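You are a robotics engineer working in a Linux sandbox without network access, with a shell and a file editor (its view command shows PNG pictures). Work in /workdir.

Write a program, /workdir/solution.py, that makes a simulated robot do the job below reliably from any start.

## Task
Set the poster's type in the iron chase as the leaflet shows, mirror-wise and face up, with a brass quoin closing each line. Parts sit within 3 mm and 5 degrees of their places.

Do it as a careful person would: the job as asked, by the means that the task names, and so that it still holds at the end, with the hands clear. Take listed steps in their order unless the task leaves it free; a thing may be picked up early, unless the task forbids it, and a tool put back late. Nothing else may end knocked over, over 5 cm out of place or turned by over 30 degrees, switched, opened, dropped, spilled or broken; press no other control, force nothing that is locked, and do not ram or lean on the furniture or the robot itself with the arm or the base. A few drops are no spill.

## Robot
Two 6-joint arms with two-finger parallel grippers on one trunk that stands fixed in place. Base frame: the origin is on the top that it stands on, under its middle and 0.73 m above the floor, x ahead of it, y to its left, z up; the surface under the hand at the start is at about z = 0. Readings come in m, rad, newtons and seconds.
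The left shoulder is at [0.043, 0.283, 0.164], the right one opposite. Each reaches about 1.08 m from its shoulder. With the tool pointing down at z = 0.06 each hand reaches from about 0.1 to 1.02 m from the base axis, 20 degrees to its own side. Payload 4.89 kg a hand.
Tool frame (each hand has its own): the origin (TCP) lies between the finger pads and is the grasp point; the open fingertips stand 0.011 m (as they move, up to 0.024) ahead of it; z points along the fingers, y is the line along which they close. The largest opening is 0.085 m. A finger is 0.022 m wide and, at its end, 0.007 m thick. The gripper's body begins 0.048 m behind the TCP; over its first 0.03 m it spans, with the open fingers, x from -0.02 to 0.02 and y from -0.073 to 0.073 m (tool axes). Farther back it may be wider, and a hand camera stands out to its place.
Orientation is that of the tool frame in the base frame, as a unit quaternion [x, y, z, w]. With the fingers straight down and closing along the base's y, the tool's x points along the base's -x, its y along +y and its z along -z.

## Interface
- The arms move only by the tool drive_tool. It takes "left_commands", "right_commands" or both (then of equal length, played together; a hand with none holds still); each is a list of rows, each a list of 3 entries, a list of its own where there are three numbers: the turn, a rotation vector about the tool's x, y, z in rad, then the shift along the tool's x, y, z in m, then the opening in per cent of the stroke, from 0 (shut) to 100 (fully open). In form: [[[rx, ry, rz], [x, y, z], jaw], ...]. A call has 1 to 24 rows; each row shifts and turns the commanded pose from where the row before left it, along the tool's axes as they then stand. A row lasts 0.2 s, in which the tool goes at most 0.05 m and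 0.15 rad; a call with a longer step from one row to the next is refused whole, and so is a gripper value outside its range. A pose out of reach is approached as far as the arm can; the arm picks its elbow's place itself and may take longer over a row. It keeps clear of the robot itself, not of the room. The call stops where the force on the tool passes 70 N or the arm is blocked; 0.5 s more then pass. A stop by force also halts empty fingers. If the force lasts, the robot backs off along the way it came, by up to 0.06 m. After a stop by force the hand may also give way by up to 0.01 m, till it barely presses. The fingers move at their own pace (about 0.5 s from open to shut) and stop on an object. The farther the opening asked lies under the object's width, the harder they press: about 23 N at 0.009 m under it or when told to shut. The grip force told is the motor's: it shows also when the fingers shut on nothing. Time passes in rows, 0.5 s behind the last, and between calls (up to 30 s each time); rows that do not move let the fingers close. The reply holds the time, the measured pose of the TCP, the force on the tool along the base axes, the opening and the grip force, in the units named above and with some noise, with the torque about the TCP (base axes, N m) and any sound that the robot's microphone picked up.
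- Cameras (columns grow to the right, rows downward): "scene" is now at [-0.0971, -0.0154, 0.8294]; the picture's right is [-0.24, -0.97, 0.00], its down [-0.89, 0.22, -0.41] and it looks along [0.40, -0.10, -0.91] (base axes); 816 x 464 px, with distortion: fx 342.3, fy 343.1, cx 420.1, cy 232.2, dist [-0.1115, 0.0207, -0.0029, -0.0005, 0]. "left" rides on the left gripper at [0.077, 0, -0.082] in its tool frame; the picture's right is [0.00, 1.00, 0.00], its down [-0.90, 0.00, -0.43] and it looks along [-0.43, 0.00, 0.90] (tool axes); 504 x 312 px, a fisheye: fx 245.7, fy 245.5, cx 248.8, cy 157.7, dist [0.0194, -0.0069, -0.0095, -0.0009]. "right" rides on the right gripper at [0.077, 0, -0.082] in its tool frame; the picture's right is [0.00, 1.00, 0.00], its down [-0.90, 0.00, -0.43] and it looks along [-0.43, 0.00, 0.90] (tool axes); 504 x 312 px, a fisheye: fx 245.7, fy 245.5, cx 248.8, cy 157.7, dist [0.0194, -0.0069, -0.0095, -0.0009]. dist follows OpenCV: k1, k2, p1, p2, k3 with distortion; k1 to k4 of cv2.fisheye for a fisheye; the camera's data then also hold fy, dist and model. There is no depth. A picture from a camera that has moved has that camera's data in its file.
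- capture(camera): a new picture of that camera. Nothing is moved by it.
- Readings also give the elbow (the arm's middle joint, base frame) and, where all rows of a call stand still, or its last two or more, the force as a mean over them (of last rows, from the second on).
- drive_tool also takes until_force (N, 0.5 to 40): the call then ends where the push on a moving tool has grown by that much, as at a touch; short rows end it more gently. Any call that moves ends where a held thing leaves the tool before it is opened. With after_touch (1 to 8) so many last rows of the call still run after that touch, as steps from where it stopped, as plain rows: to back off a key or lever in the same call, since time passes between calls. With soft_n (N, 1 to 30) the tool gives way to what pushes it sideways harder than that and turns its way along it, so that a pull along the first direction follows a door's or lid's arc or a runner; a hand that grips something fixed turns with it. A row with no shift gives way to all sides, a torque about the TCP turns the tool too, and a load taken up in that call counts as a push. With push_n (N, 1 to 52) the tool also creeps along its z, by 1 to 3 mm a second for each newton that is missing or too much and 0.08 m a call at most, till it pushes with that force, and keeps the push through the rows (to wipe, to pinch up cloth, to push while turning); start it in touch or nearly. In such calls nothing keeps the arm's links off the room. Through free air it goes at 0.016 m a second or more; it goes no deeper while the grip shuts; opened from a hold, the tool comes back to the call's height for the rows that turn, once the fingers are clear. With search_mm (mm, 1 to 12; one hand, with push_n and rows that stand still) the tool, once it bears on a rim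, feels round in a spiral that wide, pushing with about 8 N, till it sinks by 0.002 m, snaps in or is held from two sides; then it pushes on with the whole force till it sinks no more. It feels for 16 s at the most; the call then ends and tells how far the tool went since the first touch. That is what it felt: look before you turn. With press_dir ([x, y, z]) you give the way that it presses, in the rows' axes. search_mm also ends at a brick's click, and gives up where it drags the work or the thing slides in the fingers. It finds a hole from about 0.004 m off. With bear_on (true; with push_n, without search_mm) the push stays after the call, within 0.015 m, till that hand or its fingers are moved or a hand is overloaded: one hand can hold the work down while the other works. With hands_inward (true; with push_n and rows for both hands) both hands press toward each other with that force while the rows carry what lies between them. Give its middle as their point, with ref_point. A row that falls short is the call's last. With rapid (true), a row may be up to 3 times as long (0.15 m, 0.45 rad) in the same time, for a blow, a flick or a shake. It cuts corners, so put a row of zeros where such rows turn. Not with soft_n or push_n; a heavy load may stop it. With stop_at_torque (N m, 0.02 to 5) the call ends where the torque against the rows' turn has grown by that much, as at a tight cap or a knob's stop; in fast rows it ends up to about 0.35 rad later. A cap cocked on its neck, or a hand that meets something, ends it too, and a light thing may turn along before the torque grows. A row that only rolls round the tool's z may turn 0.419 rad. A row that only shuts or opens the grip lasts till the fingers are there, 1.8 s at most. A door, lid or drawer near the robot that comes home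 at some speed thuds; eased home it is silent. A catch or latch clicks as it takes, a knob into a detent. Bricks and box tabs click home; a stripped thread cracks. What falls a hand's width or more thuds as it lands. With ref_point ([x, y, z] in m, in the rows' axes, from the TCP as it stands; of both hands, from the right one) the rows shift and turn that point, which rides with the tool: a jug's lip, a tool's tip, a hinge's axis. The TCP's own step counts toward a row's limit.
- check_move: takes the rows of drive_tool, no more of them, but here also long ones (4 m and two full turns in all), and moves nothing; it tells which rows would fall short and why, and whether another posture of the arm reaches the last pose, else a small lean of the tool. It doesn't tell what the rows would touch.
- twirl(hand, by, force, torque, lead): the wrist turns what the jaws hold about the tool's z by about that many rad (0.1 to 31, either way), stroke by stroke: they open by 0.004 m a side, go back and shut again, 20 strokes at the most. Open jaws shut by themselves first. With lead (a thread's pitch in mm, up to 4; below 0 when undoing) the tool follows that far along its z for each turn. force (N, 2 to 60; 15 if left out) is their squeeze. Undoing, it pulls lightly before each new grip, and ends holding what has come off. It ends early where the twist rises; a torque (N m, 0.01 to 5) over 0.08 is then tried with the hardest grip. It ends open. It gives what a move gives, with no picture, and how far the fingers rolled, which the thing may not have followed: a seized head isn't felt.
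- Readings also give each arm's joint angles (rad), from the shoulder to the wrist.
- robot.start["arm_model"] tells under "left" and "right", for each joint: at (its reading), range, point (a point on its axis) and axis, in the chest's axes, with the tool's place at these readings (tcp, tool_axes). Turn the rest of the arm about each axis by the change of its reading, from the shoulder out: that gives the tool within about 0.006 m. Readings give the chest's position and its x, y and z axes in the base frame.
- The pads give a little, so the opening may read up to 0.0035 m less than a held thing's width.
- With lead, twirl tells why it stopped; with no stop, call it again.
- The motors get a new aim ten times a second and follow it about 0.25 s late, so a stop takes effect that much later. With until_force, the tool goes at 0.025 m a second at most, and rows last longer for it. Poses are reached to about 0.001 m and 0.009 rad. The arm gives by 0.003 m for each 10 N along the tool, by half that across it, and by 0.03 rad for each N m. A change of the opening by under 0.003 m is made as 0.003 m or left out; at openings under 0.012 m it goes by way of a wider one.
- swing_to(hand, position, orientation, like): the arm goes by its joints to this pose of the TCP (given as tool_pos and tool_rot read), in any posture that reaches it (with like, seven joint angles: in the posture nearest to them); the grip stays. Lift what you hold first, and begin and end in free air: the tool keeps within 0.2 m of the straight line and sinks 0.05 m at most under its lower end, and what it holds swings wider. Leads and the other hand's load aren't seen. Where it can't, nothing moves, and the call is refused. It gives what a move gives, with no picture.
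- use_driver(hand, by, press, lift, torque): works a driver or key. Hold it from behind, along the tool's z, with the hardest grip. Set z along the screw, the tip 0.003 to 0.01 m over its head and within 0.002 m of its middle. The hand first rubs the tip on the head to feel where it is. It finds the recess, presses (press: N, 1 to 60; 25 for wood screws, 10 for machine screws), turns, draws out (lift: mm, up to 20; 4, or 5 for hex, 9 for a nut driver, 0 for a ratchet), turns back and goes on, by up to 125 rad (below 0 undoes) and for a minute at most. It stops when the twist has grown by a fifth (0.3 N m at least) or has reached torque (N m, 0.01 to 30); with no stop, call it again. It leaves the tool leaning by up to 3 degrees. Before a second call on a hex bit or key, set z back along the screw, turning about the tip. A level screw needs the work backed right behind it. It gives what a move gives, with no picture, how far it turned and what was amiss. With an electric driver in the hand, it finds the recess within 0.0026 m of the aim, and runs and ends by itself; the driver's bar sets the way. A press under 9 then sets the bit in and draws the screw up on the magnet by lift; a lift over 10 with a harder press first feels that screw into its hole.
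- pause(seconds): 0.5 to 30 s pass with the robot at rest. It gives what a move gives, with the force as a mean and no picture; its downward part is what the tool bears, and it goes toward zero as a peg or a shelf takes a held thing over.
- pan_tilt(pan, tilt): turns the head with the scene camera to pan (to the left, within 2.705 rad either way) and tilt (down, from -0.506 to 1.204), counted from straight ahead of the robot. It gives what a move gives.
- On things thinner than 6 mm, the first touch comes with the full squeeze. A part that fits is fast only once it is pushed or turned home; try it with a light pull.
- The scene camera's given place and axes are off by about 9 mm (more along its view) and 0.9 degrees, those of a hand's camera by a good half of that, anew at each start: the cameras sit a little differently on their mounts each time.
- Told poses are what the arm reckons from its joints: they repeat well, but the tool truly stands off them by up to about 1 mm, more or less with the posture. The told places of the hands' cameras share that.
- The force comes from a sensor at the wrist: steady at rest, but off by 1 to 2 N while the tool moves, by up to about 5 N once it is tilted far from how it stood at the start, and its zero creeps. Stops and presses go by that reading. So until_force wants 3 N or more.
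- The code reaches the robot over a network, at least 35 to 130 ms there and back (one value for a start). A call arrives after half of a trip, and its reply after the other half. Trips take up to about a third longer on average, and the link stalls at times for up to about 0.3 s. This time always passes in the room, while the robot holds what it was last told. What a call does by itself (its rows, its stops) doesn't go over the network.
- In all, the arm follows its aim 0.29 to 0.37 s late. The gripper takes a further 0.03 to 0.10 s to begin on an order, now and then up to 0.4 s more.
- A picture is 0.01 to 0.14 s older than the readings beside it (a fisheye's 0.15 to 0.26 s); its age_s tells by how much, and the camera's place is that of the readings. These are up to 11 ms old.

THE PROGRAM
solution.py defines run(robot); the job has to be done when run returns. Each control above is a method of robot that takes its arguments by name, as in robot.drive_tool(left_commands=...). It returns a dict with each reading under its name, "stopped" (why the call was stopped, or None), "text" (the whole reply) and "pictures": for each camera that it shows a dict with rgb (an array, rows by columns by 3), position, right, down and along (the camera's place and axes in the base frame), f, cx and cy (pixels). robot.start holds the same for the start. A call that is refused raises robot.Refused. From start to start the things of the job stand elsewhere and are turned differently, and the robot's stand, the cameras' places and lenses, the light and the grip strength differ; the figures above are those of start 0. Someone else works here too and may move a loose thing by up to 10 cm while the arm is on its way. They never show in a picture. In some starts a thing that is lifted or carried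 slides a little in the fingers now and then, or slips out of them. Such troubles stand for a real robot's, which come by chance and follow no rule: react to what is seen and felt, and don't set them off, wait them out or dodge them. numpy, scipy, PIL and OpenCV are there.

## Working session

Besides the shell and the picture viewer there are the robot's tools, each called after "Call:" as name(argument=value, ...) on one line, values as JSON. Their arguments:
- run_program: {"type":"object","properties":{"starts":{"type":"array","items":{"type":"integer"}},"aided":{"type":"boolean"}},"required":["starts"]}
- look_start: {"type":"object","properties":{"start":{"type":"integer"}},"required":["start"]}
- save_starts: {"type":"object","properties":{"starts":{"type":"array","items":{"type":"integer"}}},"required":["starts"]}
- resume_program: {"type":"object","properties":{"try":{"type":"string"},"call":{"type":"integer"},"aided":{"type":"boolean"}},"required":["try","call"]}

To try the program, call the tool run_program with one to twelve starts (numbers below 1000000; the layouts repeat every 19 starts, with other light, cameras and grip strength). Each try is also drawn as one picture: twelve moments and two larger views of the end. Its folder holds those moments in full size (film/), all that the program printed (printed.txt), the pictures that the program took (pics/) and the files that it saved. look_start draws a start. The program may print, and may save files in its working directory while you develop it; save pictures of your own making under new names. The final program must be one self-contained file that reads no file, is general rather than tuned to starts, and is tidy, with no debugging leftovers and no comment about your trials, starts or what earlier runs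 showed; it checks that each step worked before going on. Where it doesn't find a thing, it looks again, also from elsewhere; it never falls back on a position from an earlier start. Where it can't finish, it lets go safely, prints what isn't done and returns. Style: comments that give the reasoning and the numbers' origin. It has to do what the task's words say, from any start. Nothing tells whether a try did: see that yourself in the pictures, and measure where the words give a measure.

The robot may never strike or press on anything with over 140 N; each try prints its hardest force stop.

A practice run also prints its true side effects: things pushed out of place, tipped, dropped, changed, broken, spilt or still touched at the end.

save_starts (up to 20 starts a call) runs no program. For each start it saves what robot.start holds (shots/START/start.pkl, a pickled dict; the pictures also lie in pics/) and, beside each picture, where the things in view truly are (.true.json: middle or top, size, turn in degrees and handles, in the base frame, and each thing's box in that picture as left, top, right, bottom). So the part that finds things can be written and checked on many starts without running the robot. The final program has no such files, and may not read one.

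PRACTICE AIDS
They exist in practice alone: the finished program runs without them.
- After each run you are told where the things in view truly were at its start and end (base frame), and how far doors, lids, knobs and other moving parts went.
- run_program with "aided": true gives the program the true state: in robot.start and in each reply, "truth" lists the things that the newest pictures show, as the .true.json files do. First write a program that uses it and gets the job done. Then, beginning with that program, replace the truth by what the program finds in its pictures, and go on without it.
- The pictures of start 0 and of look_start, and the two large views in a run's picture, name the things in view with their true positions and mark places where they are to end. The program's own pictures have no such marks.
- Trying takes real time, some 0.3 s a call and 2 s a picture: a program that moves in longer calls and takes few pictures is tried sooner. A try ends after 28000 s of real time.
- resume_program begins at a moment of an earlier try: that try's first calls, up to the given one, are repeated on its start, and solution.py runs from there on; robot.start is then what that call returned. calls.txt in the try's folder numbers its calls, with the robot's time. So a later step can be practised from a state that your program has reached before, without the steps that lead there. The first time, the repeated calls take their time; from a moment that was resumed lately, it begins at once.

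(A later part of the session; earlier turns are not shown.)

```bash
cd /workdir; ls -la . src dev runs | head -100; cat src/10_head.py src/20_arm.py
```

```text
.:
total 60
drwxr-xr-x  9 agent agent  4096 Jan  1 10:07 .
drwxr-xr-x 22 root  root   4096 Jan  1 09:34 ..
drwxr-xr-x  2 agent agent  4096 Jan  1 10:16 dev
drwxr-xr-x  2 agent agent  4096 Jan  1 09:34 pics
drwxr-xr-x 10 agent agent  4096 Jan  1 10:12 runs
drwxr-xr-x 21 agent agent  4096 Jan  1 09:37 shots
-rw-r--r--  1 agent agent 23323 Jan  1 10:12 solution.py
drwxr-xr-x  2 agent agent  4096 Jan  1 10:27 src
drwxr-xr-x  3 agent agent  4096 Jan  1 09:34 start0
drwxr-xr-x  2 agent agent  4096 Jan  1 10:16 v

dev:
total 92
drwxr-xr-x 2 agent agent 4096 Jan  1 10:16 .
drwxr-xr-x 9 agent agent 4096 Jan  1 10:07 ..
-rw-r--r-- 1 agent agent 1966 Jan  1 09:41 base.py
-rw-r--r-- 1 agent agent 4970 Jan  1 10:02 cal1.py
-rw-r--r-- 1 agent agent 1193 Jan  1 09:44 cam.py
-rw-r--r-- 1 agent agent 1532 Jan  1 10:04 col.py
-rw-r--r-- 1 agent agent 2116 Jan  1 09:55 coll.py
-rw-r--r-- 1 agent agent 2835 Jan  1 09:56 coll2.py
-rw-r--r-- 1 agent agent 3242 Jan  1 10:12 exp1.py
-rw-r--r-- 1 agent agent 2328 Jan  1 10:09 feas.py
-rw-r--r-- 1 agent agent 1418 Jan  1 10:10 feas2.py
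-rw-r--r-- 1 agent agent  949 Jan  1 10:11 feas3.py
-rw-r--r-- 1 agent agent 2331 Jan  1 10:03 gl1.py
-rw-r--r-- 1 agent agent 1679 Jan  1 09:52 kin.py
-rw-r--r-- 1 agent agent  836 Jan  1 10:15 lib.py
-rw-r--r-- 1 agent agent  554 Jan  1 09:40 mont.py
-rw-r--r-- 1 agent agent 1363 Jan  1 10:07 orth19.py
-rw-r--r-- 1 agent agent  353 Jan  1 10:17 t1.py
-rw-r--r-- 1 agent agent 2010 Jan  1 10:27 t2.py
-rw-r--r-- 1 agent agent 1020 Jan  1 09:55 tri.py
-rw-r--r-- 1 agent agent 1504 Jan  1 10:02 tri2.py
-rw-r--r-- 1 agent agent  904 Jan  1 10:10 val.py

runs:
total 40
drwxr-xr-x 10 agent agent 4096 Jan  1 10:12 .
drwxr-xr-x  9 agent agent 4096 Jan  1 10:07 ..
drwxr-xr-x  3 agent agent 4096 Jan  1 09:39 002_start5
drwxr-xr-x  4 agent agent 4096 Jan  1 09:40 003_start0
drwxr-xr-x  4 agent agent 4096 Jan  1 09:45 004_start1
drwxr-xr-x  4 agent agent 4096 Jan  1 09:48 005_start5
drwxr-xr-x  4 agent agent 4096 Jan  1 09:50 006_start5
drwxr-xr-x  4 agent agent 4096 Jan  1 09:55 007_start5
drwxr-xr-x  4 agent agent 4096 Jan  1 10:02 008_start9
drwxr-xr-x  4 agent agent 4096 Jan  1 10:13 009_start10

src:
total 80
drwxr-xr-x 2 agent agent  4096 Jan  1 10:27 .
drwxr-xr-x 9 agent agent  4096 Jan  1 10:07 ..
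-rw-r--r-- 1 agent agent  4002 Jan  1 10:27 10_head.py
-rw-r--r-- 1 agent agent 10436 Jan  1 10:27 20_arm.py
-rw-r--r-- 1 agent agent  5986 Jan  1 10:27 30_bot.py
-rw-r--r-- 1 agent agent  6742 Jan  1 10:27 40_view.py
-rw-r--r-- 1 agent agent  4357 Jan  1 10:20 45_edges.py
-rw-r--r-- 1 agent agent 11412 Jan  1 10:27 50_parts.py
-rw-r--r-- 1 agent agent 10320 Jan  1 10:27 60_eyes.py
-rw-r--r-- 1 agent agent  5149 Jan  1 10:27 70_job.py
"""Sets RODA DE / LEITURA in the iron chase, mirror-wise and face up, with a quoin closing each line.

Lengths are in metres and angles in radians unless a name or comment says otherwise. A pose is a 4x4 matrix.
"""
from dataclasses import dataclass
from functools import cache
from itertools import product

import cv2
import numpy as np
from scipy.ndimage import gaussian_filter1d, map_coordinates
from scipy.optimize import least_squares, minimize
from scipy.spatial.transform import Rotation

MM = 0.001
UP = np.array([0.0, 0.0, 1.0])
HANDS = ("left", "right")


class Trouble(Exception):
    """A step did not work; the message says what was seen or felt."""


class NoWay(Trouble):
    """An arm cannot get to a pose; it has not moved."""


# ---------------------------------------------------------------------------------------------------------------
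# Poses and shapes
# ---------------------------------------------------------------------------------------------------------------

def shift(x=0.0, y=0.0, z=0.0):
    pose = np.eye(4)
    pose[:3, 3] = x, y, z
    return pose


def turn(x=0.0, y=0.0, z=0.0):
    pose = np.eye(4)
    pose[:3, :3] = Rotation.from_rotvec([x, y, z]).as_matrix()
    return pose


def flat(x, y, yaw, z=0.0):
    return shift(x, y, z) @ turn(z=yaw)


def yaw_of(pose):
    return np.arctan2(pose[1, 0], pose[0, 0])


def wrap(angle, period=2 * np.pi):
    return (angle + period / 2) % period - period / 2


def outer(pose, points):
    """Points given in the pose's frame, in the base frame."""
    return np.asarray(points) @ pose[:3, :3].T + pose[:3, 3]


def inner(pose, points):
    """Points given in the base frame, in the pose's frame."""
    return (np.asarray(points) - pose[:3, 3]) @ pose[:3, :3]


def step_between(a, b):
    """Rotation vector and shift that lead from pose a to pose b, in a's axes."""
    step = np.linalg.inv(a) @ b
    return Rotation.from_matrix(step[:3, :3]).as_rotvec(), step[:3, 3]


def box_distance(points, half):
    """Signed distance from a box round the origin (two or three dimensions)."""
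    over = np.abs(points[..., :len(half)]) - half
    return np.linalg.norm(np.maximum(over, 0), axis=-1) + np.minimum(over.max(axis=-1), 0)


def segment_distance(points, a, b):
    along = np.clip(((points - a) * (b - a)).sum(-1) / ((b - a) ** 2).sum(-1), 0, 1)
    return np.linalg.norm(points - a - along[..., None] * (b - a), axis=-1)


DOWN = turn(y=np.pi)  # fingers straight down, closing along y


# ---------------------------------------------------------------------------------------------------------------
# The job's things. Sizes were measured in close pictures. A thing's frame stands in the middle of its underside.
# ---------------------------------------------------------------------------------------------------------------

# The leaflet's steps, in their order. In the chase's frame the FRENTE plate lies toward -y; the first line is the
# channel far from it, and each line runs from +x to -x because type reads mirror-wise.
LINES = (("R", "O", "D", "A", "space", "D", "E", "quoin"), ("L", "E", "I", "T", "U", "R", "A", "quoin"))
LINE_Y = (32.5 * MM, -32.5 * MM)
CHASE_HALF = np.array([122.8, 75.8]) * MM
CHANNEL_HALF = np.array([101.0, 21.5]) * MM  # a full line leaves 1 mm of play along it, and 1 mm across
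RAIL_Z, BED_Z = 18 * MM, 8 * MM
PLATE_MIDDLE, PLATE_HALF = np.array([0.0, -65.5]) * MM, np.array([35.2, 6.7]) * MM

# A part's y is its letter's "up"; all are equally long that way.
PART_LENGTH = 42 * MM
WIDTH = {kind: mm * MM for kind, mm in dict(R=27, O=28, D=26.5, A=29, E=24, L=25, I=18, T=28, U=30,
                                            space=20, quoin=20).items()}
BODY_Z, FACE_Z = 20 * MM, 23 * MM  # top of the body, and of the inked relief on it
SAME_BOTH_WAYS = ("O", "I", "space", "quoin")

# The leaflet's easel leans away from the robot; its frame stands in the middle of its front edge.
LEAFLET_HALF_WIDTH, LEAFLET_HEIGHT, LEAFLET_SLOPE = 0.21, 0.26, np.radians(63)


# ---------------------------------------------------------------------------------------------------------------
# The arms' geometry. Link lengths and joint ranges are those of robot.start["arm_model"]; the left arm mirrors
# the right one. A posture is (base turn, wrist's reach, wrist's height, wrist's pitch, wrist's swing, roll):
# along a straight line between two postures a tool that points down stays so, keeps its height and meets no
# joint's end.
# ---------------------------------------------------------------------------------------------------------------

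MIRROR = {"left": np.array([1.0, -1.0, 1.0]), "right": np.ones(3)}
ARM_FOOT = np.array([0.06, -0.42, 0.0])
SHOULDER_Z, SHOULDER_SIDE, ELBOW_SIDE, WRIST_SIDE = 0.164, 0.138, -0.131, 0.127
UPPER_ARM, FOREARM, WRIST_LINK, TOOL_LENGTH = 0.425, 0.392, 0.1, 0.242
JOINT_LOW = np.array([-2.967, -1.658, 0.035, -1.152, 0.3, -3.054]) + 0.03  # the swing is kept off its singular zero
JOINT_HIGH = np.array([2.967, 1.955, 2.862, 4.765, 2.84, 3.054]) - 0.03
POSTURE_SCALE = np.array([0.5, 1.0, 1.0, 0.3, 0.3, 0.1])  # roughly the metres that the hand moves per unit

# Balls (x, y, z, radius; tool frame) that cover the real hand, its camera and the fingers open round a part ...
HAND_BALLS = np.array([(0, y * 0.032, 0.008, 0.013) for y in (-1, 1)] + [(0, y * 0.042, -0.015, 0.016) for y in (-1, 1)]
                      + [(0, y * 0.048, -0.04, 0.023) for y in (-1, 1)] + [(0, y * 0.04, -0.066, 0.026) for y in (-1, 1)]
                      + [(-0.036, y * 0.014, -0.102, 0.024) for y in (-1, 1)]
                      + [(0.052, 0, -0.1, 0.02), (0.082, 0, -0.099, 0.021)]
                      + [(0, 0, z, 0.041) for z in (-0.105, -0.14, -0.175, -0.21)])
# ... and the wider ones that the robot's own guard keeps clear of its body, as check_move shows them.
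GUARD_BALLS = np.array([(0, y * 0.046, 0.004, 0.015) for y in (-1, 1)] + [(0, y * 0.053, -0.054, 0.031) for y in (-1, 1)]
                       + [(0.084, 0, -0.099, 0.02), (-0.026, 0, -0.087, 0.04)]
                       + [(0, 0, z, 0.053) for z in (-0.089, -0.125, -0.16)] + [(0, 0, -0.2, 0.045)])
# The head's post as capsules (from, to, radius), and the bracket on it, which the guard does not know.
POST = ((np.array([0, 0, 0.0]), np.array([0, 0, 0.04]), 0.05), (np.array([-0.005, 0, 0.1]), np.array([-0.1, 0, 0.75]), 0.018),
        (np.array([-0.1, 0, 0.8]), np.array([-0.1, 0, 0.86]), 0.08))
BRACKET_MIDDLE, BRACKET_HALF = np.array([-0.0165, 0, 0.0955]), np.array([0.0885, 0.028, 0.0075])
ROOM_HALF_WIDTH = 0.74  # the table's ends, with a wall close beyond one of them
WALL_BEHIND_LEAFLET = 0.21


def posture_of(hand, pose):
    """The posture (elbow up) that puts the tool at this pose, or None."""
    tool_x, tool_z = pose[:3, 0] * MIRROR[hand], pose[:3, 2] * MIRROR[hand]
    wrist = pose[:3, 3] * MIRROR[hand] - TOOL_LENGTH * tool_z - ARM_FOOT
    sideways = (SHOULDER_SIDE + ELBOW_SIDE + WRIST_SIDE) / np.hypot(*wrist[:2])
    if sideways > 0.95:
        return None
    base = wrap(np.arctan2(wrist[1], wrist[0]) - np.arcsin(sideways))
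    ahead, side = np.array([np.cos(base), np.sin(base), 0]), np.array([-np.sin(base), np.cos(base), 0])
    pitch = np.arctan2(-tool_z @ ahead, -tool_z[2])
    link = np.cos(pitch) * ahead - np.sin(pitch) * UP
    wrist = wrist - WRIST_LINK * link
    return np.array([base, wrist @ ahead, wrist[2] - SHOULDER_Z, pitch, np.arccos(np.clip(tool_z @ side, -1, 1)),
                     np.arctan2(-tool_x @ np.cross(tool_z, link), -tool_x @ link)])


class Skeleton:
    """Where an arm's links are at each of some postures (rows)."""

    def __init__(self, hand, postures):
        base, reach, height, pitch, swing, roll = np.atleast_2d(postures).T[:, :, None]
        elbow = np.arccos(np.clip((reach ** 2 + height ** 2 - UPPER_ARM ** 2 - FOREARM ** 2)
                                  / (2 * UPPER_ARM * FOREARM), -1, 1))
        lift = np.arctan2(reach, height) - np.arctan2(FOREARM * np.sin(elbow), UPPER_ARM + FOREARM * np.cos(elbow))
        joints = np.hstack([base, lift, elbow, lift + elbow - pitch, swing, roll])
        self.in_range = ((joints > JOINT_LOW) & (joints < JOINT_HIGH)).all(axis=1)

        ahead = np.hstack([np.cos(base), np.sin(base), 0 * base])
        side = np.cross(UP, ahead)
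        link = np.cos(pitch) * ahead - np.sin(pitch) * UP
        tool_z = np.cos(swing) * side - np.sin(swing) * (np.sin(pitch) * ahead + np.cos(pitch) * UP)
        tool_x = -np.cos(roll) * link - np.sin(roll) * np.cross(tool_z, link)
        foot = ARM_FOOT + 0 * ahead
        ahead, side, link, tool_z, tool_x, foot = (v * MIRROR[hand] for v in (ahead, side, link, tool_z, tool_x, foot))
        shoulder = foot + SHOULDER_SIDE * side + SHOULDER_Z * UP
        elbow_outside = shoulder + UPPER_ARM * (np.sin(lift) * ahead + np.cos(lift) * UP)
        elbow_inside = elbow_outside + ELBOW_SIDE * side
        wrist1 = shoulder + reach * ahead + height * UP + ELBOW_SIDE * side
        wrist2 = wrist1 + WRIST_SIDE * side
        wrist3 = wrist2 + WRIST_LINK * link
        self.tool = np.tile(np.eye(4), (len(base), 1, 1))
        self.tool[:, :3] = np.stack([tool_x, np.cross(tool_z, tool_x), tool_z, wrist3 + TOOL_LENGTH * tool_z], axis=-1)
        # Capsules as wide as the guard takes them.
        self.trunk = [(foot + 0.02 * UP, foot + 0.183 * UP, 0.094), (shoulder - 0.1 * side, shoulder + 0.013 * side, 0.077),
                      (shoulder, elbow_outside, 0.07)]
        self.limb = [(elbow_inside, elbow_outside, 0.07), (elbow_inside, wrist1, 0.05)]
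        self.wrist = [(wrist1 - 0.013 * side, wrist2, 0.046), (wrist2, wrist3, 0.046)]

    def balls(self, capsules, in_tool=np.zeros((0, 4)), count=4):
        """Centres (posture, ball, xyz) and radii of balls strung along capsules and of others fixed to the tool."""
        centres = [np.linspace(a, b, count, axis=1) for a, b, _ in capsules]
        centres.append(in_tool[:, :3] @ self.tool[:, :3, :3].transpose(0, 2, 1) + self.tool[:, None, :3, 3])
        return np.concatenate(centres, axis=1), np.r_[np.repeat([r for _, _, r in capsules], count), in_tool[:, 3]]


def capsule_gap(balls, capsules):
    centres, radii = balls
    return np.min([(segment_distance(centres, a[..., None, :], b[..., None, :]) - r - radii).min(axis=1)
                   for a, b, r in capsules], axis=0)


def easel_distance(leaflet, points):
    back, across, z = np.moveaxis(inner(leaflet, points), -1, 0)
    return np.max([z * np.cos(LEAFLET_SLOPE) - back * np.sin(LEAFLET_SLOPE), z - LEAFLET_HEIGHT,
                   np.abs(across) - LEAFLET_HALF_WIDTH], axis=0)


class Room:
    """Everything that one arm has to keep clear of, but for the low things on the table."""

    def __init__(self, hand, other_posture, leaflet):
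        self.hand, self.leaflet = hand, leaflet
        other = Skeleton(HANDS[hand == "left"], other_posture)
        tool = other.tool[0]
        self.other_arm = other.trunk + other.limb + other.wrist + [
            (outer(tool, (0, 0, -TOOL_LENGTH)), outer(tool, (0, 0, -0.02)), 0.1)]

    def gap(self, postures, floor):
        """The narrowest gap at each posture; the whole hand also has to stay above the floor height."""
        arm = Skeleton(self.hand, postures)
        guarded, limbs = arm.balls(arm.wrist, GUARD_BALLS), arm.balls(arm.trunk[2:] + arm.limb, count=9)
        gaps = [np.where(arm.in_range, 1.0, -1.0), capsule_gap(guarded, arm.trunk + list(POST)),
                capsule_gap(guarded, self.other_arm), capsule_gap(limbs, self.other_arm + list(POST))]
        for centres, radii in (arm.balls(arm.wrist, HAND_BALLS), limbs):
            nearest = np.min([easel_distance(self.leaflet, centres), box_distance(centres - BRACKET_MIDDLE, BRACKET_HALF),
                              WALL_BEHIND_LEAFLET - inner(self.leaflet, centres)[..., 0],
                              ROOM_HALF_WIDTH - np.abs(centres[..., 1]), centres[..., 2] - floor], axis=0)
            gaps.append((nearest - radii).min(axis=1))
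        return np.min(gaps, axis=0)

    def pose_gap(self, *poses):
        """The narrowest gap at these poses of the tool, which may be down at the table."""
        postures = [posture_of(self.hand, pose) for pose in poses]
        return -1.0 if any(p is None for p in postures) else self.gap(np.array(postures), -0.02).min()

    def route(self, start, goal, floor, margin, rng):
        """Closely spaced postures from start to goal (two random trees grown toward each other), or None."""
        ends = np.array([start, goal])
        end_gaps = self.gap(ends, floor)

        def between(a, b):
            return np.linspace(a, b, 2 + int(np.linalg.norm((b - a) * POSTURE_SCALE) / 0.012))

        def free(a, b):
            # An end in a tight spot cannot have the whole margin, so the demand grows with the distance from it.
            way = between(a, b)
            from_ends = np.linalg.norm((way[:, None] - ends) * POSTURE_SCALE, axis=2)
            demand = np.minimum(margin, (end_gaps - 2 * MM + 0.08 * from_ends).min(axis=1))
            return bool((self.gap(way, floor) >= demand).all())

        corners = [start, goal] if free(start, goal) else None
        trees = [[[start]], [[goal]]]  # each node is kept as its whole way from the root
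        for attempt in range(600):
            if corners:
                break
            spread = np.array([0.8, 0.2, 0.15, 0.4, 0.4, 1.2]) * min(1.0, 0.2 + attempt / 100)
            node = start + rng.random() ** (1 + attempt % 2) * (goal - start) + rng.uniform(-1, 1, 6) * spread
            if self.gap(node, floor)[0] < min(margin, end_gaps.min()):
                continue
            joined = []
            for tree in trees:
                way = min(tree, key=lambda w: np.linalg.norm((w[-1] - node) * POSTURE_SCALE))
                if free(way[-1], node):
                    tree.append(way + [node])
                    joined.append(tree[-1])
            if len(joined) == 2:
                corners = joined[0] + joined[1][-2::-1]
        if not corners:
            return None
        way = np.vstack([between(a, b) for a, b in zip(corners, corners[1:])])
        for _ in range(25 * (len(corners) > 2)):  # pull the way taut
            i, j = sorted(rng.integers(len(way), size=2))
            if j > i + 2 and free(way[i], way[j]):
                way = np.vstack([way[:i], between(way[i], way[j]), way[j + 1:]])
        return way
```

```bash
cd /workdir; cat src/30_bot.py src/40_view.py src/45_edges.py
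```

```text
# ---------------------------------------------------------------------------------------------------------------
# Moving
# ---------------------------------------------------------------------------------------------------------------

STROKE = 0.085
ROWS_PER_CALL = 24
ROW_SHIFT, ROW_TURN = 0.04, 0.13  # a little under the 0.05 m and 0.15 rad that a row may have
TOUCH_N = 4.0  # the wrist's force reading wanders by 1 to 2 N on the move
TRAVEL_FLOOR = 0.05  # twice a part's height: the hand clears one that lies on another or on the chase
# Where an idle arm waits with its hand high: ahead, turned outward, and turned inward, which swings the
# shoulder's housing to the back and frees the table in front of it.
PARKS = [np.array([base, reach, height, 0, np.pi / 2, 0])
         for base, reach, height in ((-0.3, 0.15, 0.55), (-0.8, 0.15, 0.55), (1.4, 0.12, 0.62))]


class Bot:
    """Moves the arms to poses. drive_tool's rows count from the pose last commanded, so that is kept here."""

    def __init__(self, robot):
        self.robot, self.reading = robot, robot.start
        self.aim = {hand: self.pose(hand) for hand in HANDS}
        self.opening = {hand: STROKE for hand in HANDS}
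        self.leaflet = flat(2.0, 0.0, 0.0)  # until it has been seen, the hands stay above its height
        self.rng = np.random.default_rng(0)

    def pose(self, hand):
        pose = shift(*self.reading[hand + "_tool_pos"])
        pose[:3, :3] = Rotation.from_quat(self.reading[hand + "_tool_rot"]).as_matrix()
        return pose

    def posture(self, hand):
        return posture_of(hand, self.aim[hand])

    def width(self, hand):
        return self.reading[hand + "_grip_width"]

    def room(self, hand, other_posture=None):
        if other_posture is None:
            other_posture = self.posture(HANDS[hand == "left"])
        return Room(hand, other_posture, self.leaflet)

    def rows(self, hand, poses):
        jaw = float(np.clip(100 * self.opening[hand] / STROKE, 0, 100))
        return {hand + "_commands": [[v.tolist() for v in step_between(a, b)] + [jaw]
                                     for a, b in zip([self.aim[hand]] + poses, poses)]}

    def drive(self, hand, poses, **options):
        """Goes through the poses, a row each. Returns why the arm was stopped on the way, or None."""
        for first in range(0, len(poses), ROWS_PER_CALL):
            batch = poses[first:first + ROWS_PER_CALL]
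            self.reading = self.robot.drive_tool(**self.rows(hand, batch), **options)
            rotation, offset = step_between(batch[-1], self.pose(hand))
            # Up to 3 mm is only the arm lagging; a move that ends farther off takes its aim from where it ended.
            short = np.linalg.norm(offset) > 6 * MM or np.linalg.norm(rotation) > 0.04
            stopped = self.reading["stopped"] or ("the arm fell short" if short else None)
            self.aim[hand] = self.pose(hand) if stopped else batch[-1]
            if stopped:
                return stopped
        return None

    def straight(self, hand, goal, step=ROW_SHIFT, **options):
        start = self.aim[hand]
        rotation, offset = step_between(start, goal)
        count = 1 + int(max(np.linalg.norm(offset) / step, np.linalg.norm(rotation) / min(ROW_TURN, 15 * step)))
        return self.drive(hand, [start @ shift(*offset * part) @ turn(*rotation * part)
                                 for part in np.arange(1, count + 1) / count], **options)

    def feel(self, hand, goal, step=1.5 * MM, force=TOUCH_N):
        """A slow straight move that ends at a touch. Tells whether there was one."""
        return self.straight(hand, goal, step, until_force=force) is not None

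    def set_fingers(self, hand, opening):
        self.opening[hand] = opening
        self.drive(hand, [self.aim[hand]])

    def travel(self, hand, goal, floor=TRAVEL_FLOOR):
        """Goes through free air to a pose or a posture. A way that the robot's guard rejects is planned wider."""
        goal = goal if goal.ndim == 1 else posture_of(hand, goal)
        for margin in (0.025, 0.012, 0.04, 0.006):
            way = self.room(hand).route(self.posture(hand), goal, floor, margin, self.rng)
            if way is None:
                continue
            fine, poses = list(Skeleton(hand, way).tool), [self.aim[hand]]
            for pose, following in zip(fine, fine[1:]):
                rotation, offset = step_between(poses[-1], following)
                if np.linalg.norm(offset) > ROW_SHIFT or np.linalg.norm(rotation) > ROW_TURN:
                    poses.append(pose)
            poses = poses[1:] + fine[-1:]
            if self.allowed(hand, poses):
                stopped = self.drive(hand, poses)
                if stopped:
                    raise Trouble(f"the {hand} arm was stopped on its way: {stopped}")
                return
        raise NoWay(f"the {hand} arm has no free way")

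    def allowed(self, hand, poses):
        """Asks the robot, with the poses thinned out to one call's rows."""
        every = -(-len(poses) // ROWS_PER_CALL)
        return "fall short" not in self.robot.check_move(**self.rows(hand, poses[::-every][::-1]))["text"]

    def park_for(self, hand, poses, margin):
        """The posture in which the other arm leaves this hand room for the poses (its present one first), or None."""
        present = self.posture(HANDS[hand == "left"])
        parks = sorted(PARKS, key=lambda park: np.abs(park - present).max() > 0.05)
        return next((park for park in parks if self.room(hand, park).pose_gap(*poses) >= margin), None)

    def make_way(self, hand, park):
        """Takes the other arm to its waiting place; this one steps aside first if it is in the way of that."""
        other = HANDS[hand == "left"]
        if np.abs(park - self.posture(other)).max() > 0.05:
            if self.room(other).gap(park, TRAVEL_FLOOR)[0] < 0.03:
                self.travel(hand, PARKS[0])
            self.travel(other, park)


# ---------------------------------------------------------------------------------------------------------------
# Seeing: pictures, and the big things
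# ---------------------------------------------------------------------------------------------------------------

GREY_EXCESS = 1.15  # how much more red and blue than green a grey thing has once the table is made neutral


class View:
    """A picture with its camera.

    The mount (shift, rotation vector; camera axes) corrects the camera's told place. The screens are balls
    (x, y, z, radius) that stand for the robot's own parts, which hide what lies behind them.
    """

    def __init__(self, picture, mount=np.zeros(6), screens=np.zeros((0, 4))):
        self.lens, self.screens = picture, screens
        self.told = shift(*picture["position"])
        self.told[:3, :3] = Rotation.from_matrix(np.array([picture[k] for k in ("right", "down", "along")]).T).as_matrix()
        self.set_mount(mount)

        # Each camera has its own colour cast, so the channels are scaled till the table has equal ones. Whatever
        # the cast, the table is the greenest thing that is not dark.
        rgb = picture["rgb"].astype(np.float32)
        coarse = cv2.blur(rgb, (9, 9))[::4, ::4].reshape(-1, 3)
        coarse = coarse[coarse[:, 1] > 50]
        ratios = coarse / coarse[:, 1:2]
        other = np.maximum(ratios[:, 0], ratios[:, 2])
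        table = np.median(ratios[other <= np.percentile(other, 15)], axis=0)
        table = np.median(ratios[np.linalg.norm(ratios - table, axis=1) < 0.07], axis=0)
        self.red, self.green, self.blue = cv2.split(rgb / table)
        # Warmth is nil on the table and on all that is grey, white or inked, in shade and in glints alike.
        self.warmth = self.red - self.blue
        # Greyness runs from -1 on the table to +1 on grey and white things.
        excess = cv2.GaussianBlur(np.minimum(self.red, self.blue) / (self.green + 1), (0, 0), 0.8) - 1
        self.greyness = np.clip(excess / 0.06 - 0.8, -1, 1)

    def set_mount(self, mount):
        self.camera = self.told @ shift(*mount[:3]) @ turn(*mount[3:])
        self.eye = self.camera[:3, 3]

    def project(self, points):
        x, y, z = np.moveaxis(inner(self.camera, points), -1, 0)
        k = self.lens["dist"]
        if self.lens["model"] == "fisheye":
            radius = np.hypot(x, y) + 1e-12
            angle = np.minimum(np.arctan2(radius, z), 1.5)
            scale = angle * np.polyval([*k[::-1], 1], angle ** 2) / radius
            x, y = x * scale, y * scale
        else:
            x, y = x / np.maximum(z, 1e-3), y / np.maximum(z, 1e-3)
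            r2 = x * x + y * y
            scale = np.polyval([k[4], k[1], k[0], 1], r2)
            x, y = (x * scale + 2 * k[2] * x * y + k[3] * (r2 + 2 * x * x),
                    y * scale + k[2] * (r2 + 2 * y * y) + 2 * k[3] * x * y)
        return np.stack([self.lens["f"] * x + self.lens["cx"], self.lens["fy"] * y + self.lens["cy"]], axis=-1)

    def clear(self, points):
        """Whether the picture shows these points. A fisheye's corners are black from 1 rad off its axis."""
        pixels, local = self.project(points), inner(self.camera, points)
        clear = (((pixels > 3) & (pixels < np.array(self.green.shape[::-1]) - 4)).all(axis=-1)
                 & (np.arctan2(np.hypot(local[..., 0], local[..., 1]), local[..., 2]) < 0.98))
        clear[clear] = in_sight(self.eye, points[clear], self.screens)
        return clear

    def sample(self, layer, points):
        return read_at(layer, self.project(points))


def in_sight(eye, points, screens):
    rays = points - eye
    lengths = np.linalg.norm(rays, axis=-1, keepdims=True)
    balls = screens[:, :3] - eye
    along = rays / lengths @ balls.T
    return ~((along > 0) & (along < lengths) & ((balls ** 2).sum(axis=1) - along ** 2 < screens[:, 3] ** 2)).any(axis=-1)


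def read_at(layer, pixels):
    return map_coordinates(layer, [pixels[..., 1], pixels[..., 0]], order=1)


def grid(x_range, y_range, step, z=0.0):
    """The middles of about step-sized cells that fill a rectangle, as (row, column, xyz)."""
    axes = [np.linspace(low, high, 2 * max(1, round((high - low) / step)) + 1)[1::2] for low, high in (x_range, y_range)]
    x, y = np.meshgrid(*axes, indexing="ij")
    return np.stack([x, y, z + 0 * x], axis=-1)


def best_flat_pose(view, patches, places, yaws):
    """Lays a pattern of patches (points, weight: + grey, - table) where the picture agrees with it best, or None."""
    points = np.vstack([p.reshape(-1, 3) for p, _ in patches])
    weights = np.concatenate([np.full(p.size // 3, weight / p.size) for p, weight in patches])
    weights /= np.abs(weights).sum()
    places = places.reshape(-1, 1, 3)
    scores = np.array([view.sample(view.greyness, places + outer(turn(z=yaw), points)) @ weights for yaw in yaws])
    i, j = np.unravel_index(scores.argmax(), scores.shape)
    start = np.r_[places[j, 0, :2], yaws[i]]
    fit = minimize(lambda p: -view.sample(view.greyness, outer(flat(*p), points)) @ weights, start, method="Nelder-Mead",
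                   options=dict(initial_simplex=start + np.vstack([np.zeros(3), np.diag([0.01, 0.01, 0.08])]), xatol=3e-4))
    return flat(*fit.x) if -fit.fun > 0.55 else None  # a clear view gives about 0.8


def find_leaflet(view):
    """The leaflet's white foot with the table before it and beside it, or None."""
    half, lean = LEAFLET_HALF_WIDTH, turn(y=-LEAFLET_SLOPE)
    patches = [(outer(lean, grid((0, 0.02), (-half, half), 0.007)[:, ::3]), 3), (grid((-0.02, 0), (-half, half), 0.007)[:, ::3], -3)]
    for side, way in product((-1, 1), (-1, 1)):
        patches.append((outer(lean, grid((0, 0.06), sorted([side * half, side * (half - way * 0.02)]), 0.007)[::2]), way))
    return best_flat_pose(view, patches, grid((0.35, 0.75), (-0.35, 0.35), 0.012), np.radians(np.arange(-18, 19, 3)))


def find_chase(view, places):
    """The grey chase with the table all round it, or None."""
    points = grid((-0.14, 0.14), (-0.092, 0.092), 0.008, RAIL_Z).reshape(-1, 3)
    distance = box_distance(points, CHASE_HALF)
    patches = [(points[(distance < 0) & (distance > -0.016)][::2], 1), (points[distance > 0][::2], -1)]
    pose = best_flat_pose(view, patches, places, np.radians(np.arange(0, 180, 7.5)))
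    if pose is None:
        return None
    # The outline is the same both ways round; the yellow plate tells which side is the front.
    plate = grid(*np.c_[PLATE_MIDDLE - PLATE_HALF, PLATE_MIDDLE + PLATE_HALF], 0.005, RAIL_Z)
    ways = [pose, pose @ turn(z=np.pi)]
    yellow = [view.sample(view.warmth, outer(way, plate)).mean() for way in ways]
    return ways[int(np.argmax(yellow))] if abs(yellow[0] - yellow[1]) > 15 else None


def chase_outline(view, chase):
    """Points (chase frame) along its outline as this camera sees it and round its plate, with outward normals."""
    eye, points, normals, on_plate = inner(chase, view.eye), [], [], []
    for middle, half, plate in ((np.zeros(2), CHASE_HALF, False), (PLATE_MIDDLE, PLATE_HALF, True)):
        for normal in np.array([(1, 0), (-1, 0), (0, 1), (0, -1)]):
            along, edge = np.abs(normal[::-1]), middle + normal * half
            # Where the camera sees a side, the outline runs along that side's foot.
            z = 0.0 if (eye[:2] - edge) @ normal > 0 and not plate else RAIL_Z
            for share in np.linspace(-1, 1, 2 + int(half @ along / 0.004)):
                points.append([*edge + along * share * (half @ along - 0.004), z])
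                normals.append([*normal, 0])
                on_plate.append(plate)
    return np.array(points), np.array(normals, float), np.array(on_plate)


def measure_edges(view, chase, reach):
    """Looks for the outline within reach pixels. Returns its points, the pixels found for them, the normals there."""
    points, normals, on_plate = chase_outline(view, chase)
    pixels = view.project(outer(chase, points))
    along = view.project(outer(chase, points + np.cross(UP, normals) * 1e-4)) - pixels
    along /= np.linalg.norm(along, axis=1, keepdims=True)
    across = along[:, ::-1] * (-1, 1)
    across *= np.sign(((view.project(outer(chase, points + normals * 1e-4)) - pixels) * across).sum(axis=1))[:, None]
    steps = np.arange(-reach - 2, reach + 2.01, 0.25)
    strips = (pixels[:, None, None] + steps[:, None, None] * across[:, None, None]
              + np.arange(-2, 3)[:, None] * along[:, None, None])
    # Outward, green rises from the chase to the table and red falls from the plate to the chase.
    profile = np.where(on_plate[:, None], -read_at(view.red, strips).mean(axis=2), read_at(view.green, strips).mean(axis=2))
    slope = 4 * gaussian_filter1d(profile, 3, axis=1, order=1)
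    peak = 8 + slope[:, 8:-8].argmax(axis=1)
    before, at, after = (slope[np.arange(len(peak)), peak + k] for k in (-1, 0, 1))
    offset = steps[peak] + 0.125 * (before - after) / np.minimum(before - 2 * at + after, -1e-6)
    clear = view.clear(outer(chase, points))
    found = clear & (at > 3) & (at >= np.maximum(before, after))
    return points[found], (pixels + offset[:, None] * across)[found], across[found], clear.sum()


def edge_misfit(view, chase, edges):
    points, pixels, across, _ = edges
    return ((view.project(outer(chase, points)) - pixels) * across).sum(axis=1)


def align_chase(view, chase, reaches=(8, 4, 2)):
    """The chase's pose fitted to its edges, and the share of the visible outline that agrees with it.

    What the picture does not tell (it may show only the long sides) stays as it was.
    """
    change = np.zeros(3)
    for reach in reaches:
        edges = measure_edges(view, chase @ flat(*change), reach)
        change = least_squares(lambda c: np.r_[edge_misfit(view, chase @ flat(*c), edges), c * (30, 30, 5)], change,
                               loss="cauchy", f_scale=max(0.4, reach / 5), x_scale=1e-3).x
    chase = chase @ flat(*change)
    return chase, (np.abs(edge_misfit(view, chase, edges)) < 1).sum() / max(edges[3], 20)


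def calibrate(views, chases):
    """A hand camera's true mount and the chase's pose, from views of it and the pose that each suggests alone."""
    def misfit(numbers, all_edges):
        for view in views:
            view.set_mount(numbers[:6])
        chase = flat(*numbers[6:])
        # The last term says that a mount is off by millimetres and hundredths of a radian, as the robot's notes do.
        return np.concatenate([edge_misfit(view, chase, edges) for view, edges in zip(views, all_edges)]
                              + [numbers[:6] * np.repeat([60, 40], 3)])

    numbers = np.r_[np.zeros(6), chases[0][:2, 3], yaw_of(chases[0])]
    for reach, scale in ((4, 5.0), (3, 0.6), (1.5, 0.3)):
        all_edges = [measure_edges(view, chase, reach) for view, chase in zip(views, chases)]
        numbers = least_squares(misfit, numbers, args=(all_edges,), loss="cauchy", f_scale=scale, x_scale=1e-3).x
        error = np.median(np.abs(misfit(numbers, all_edges)))
        chases = [flat(*numbers[6:])] * len(views)
    return numbers[:6], chases[0], error
```

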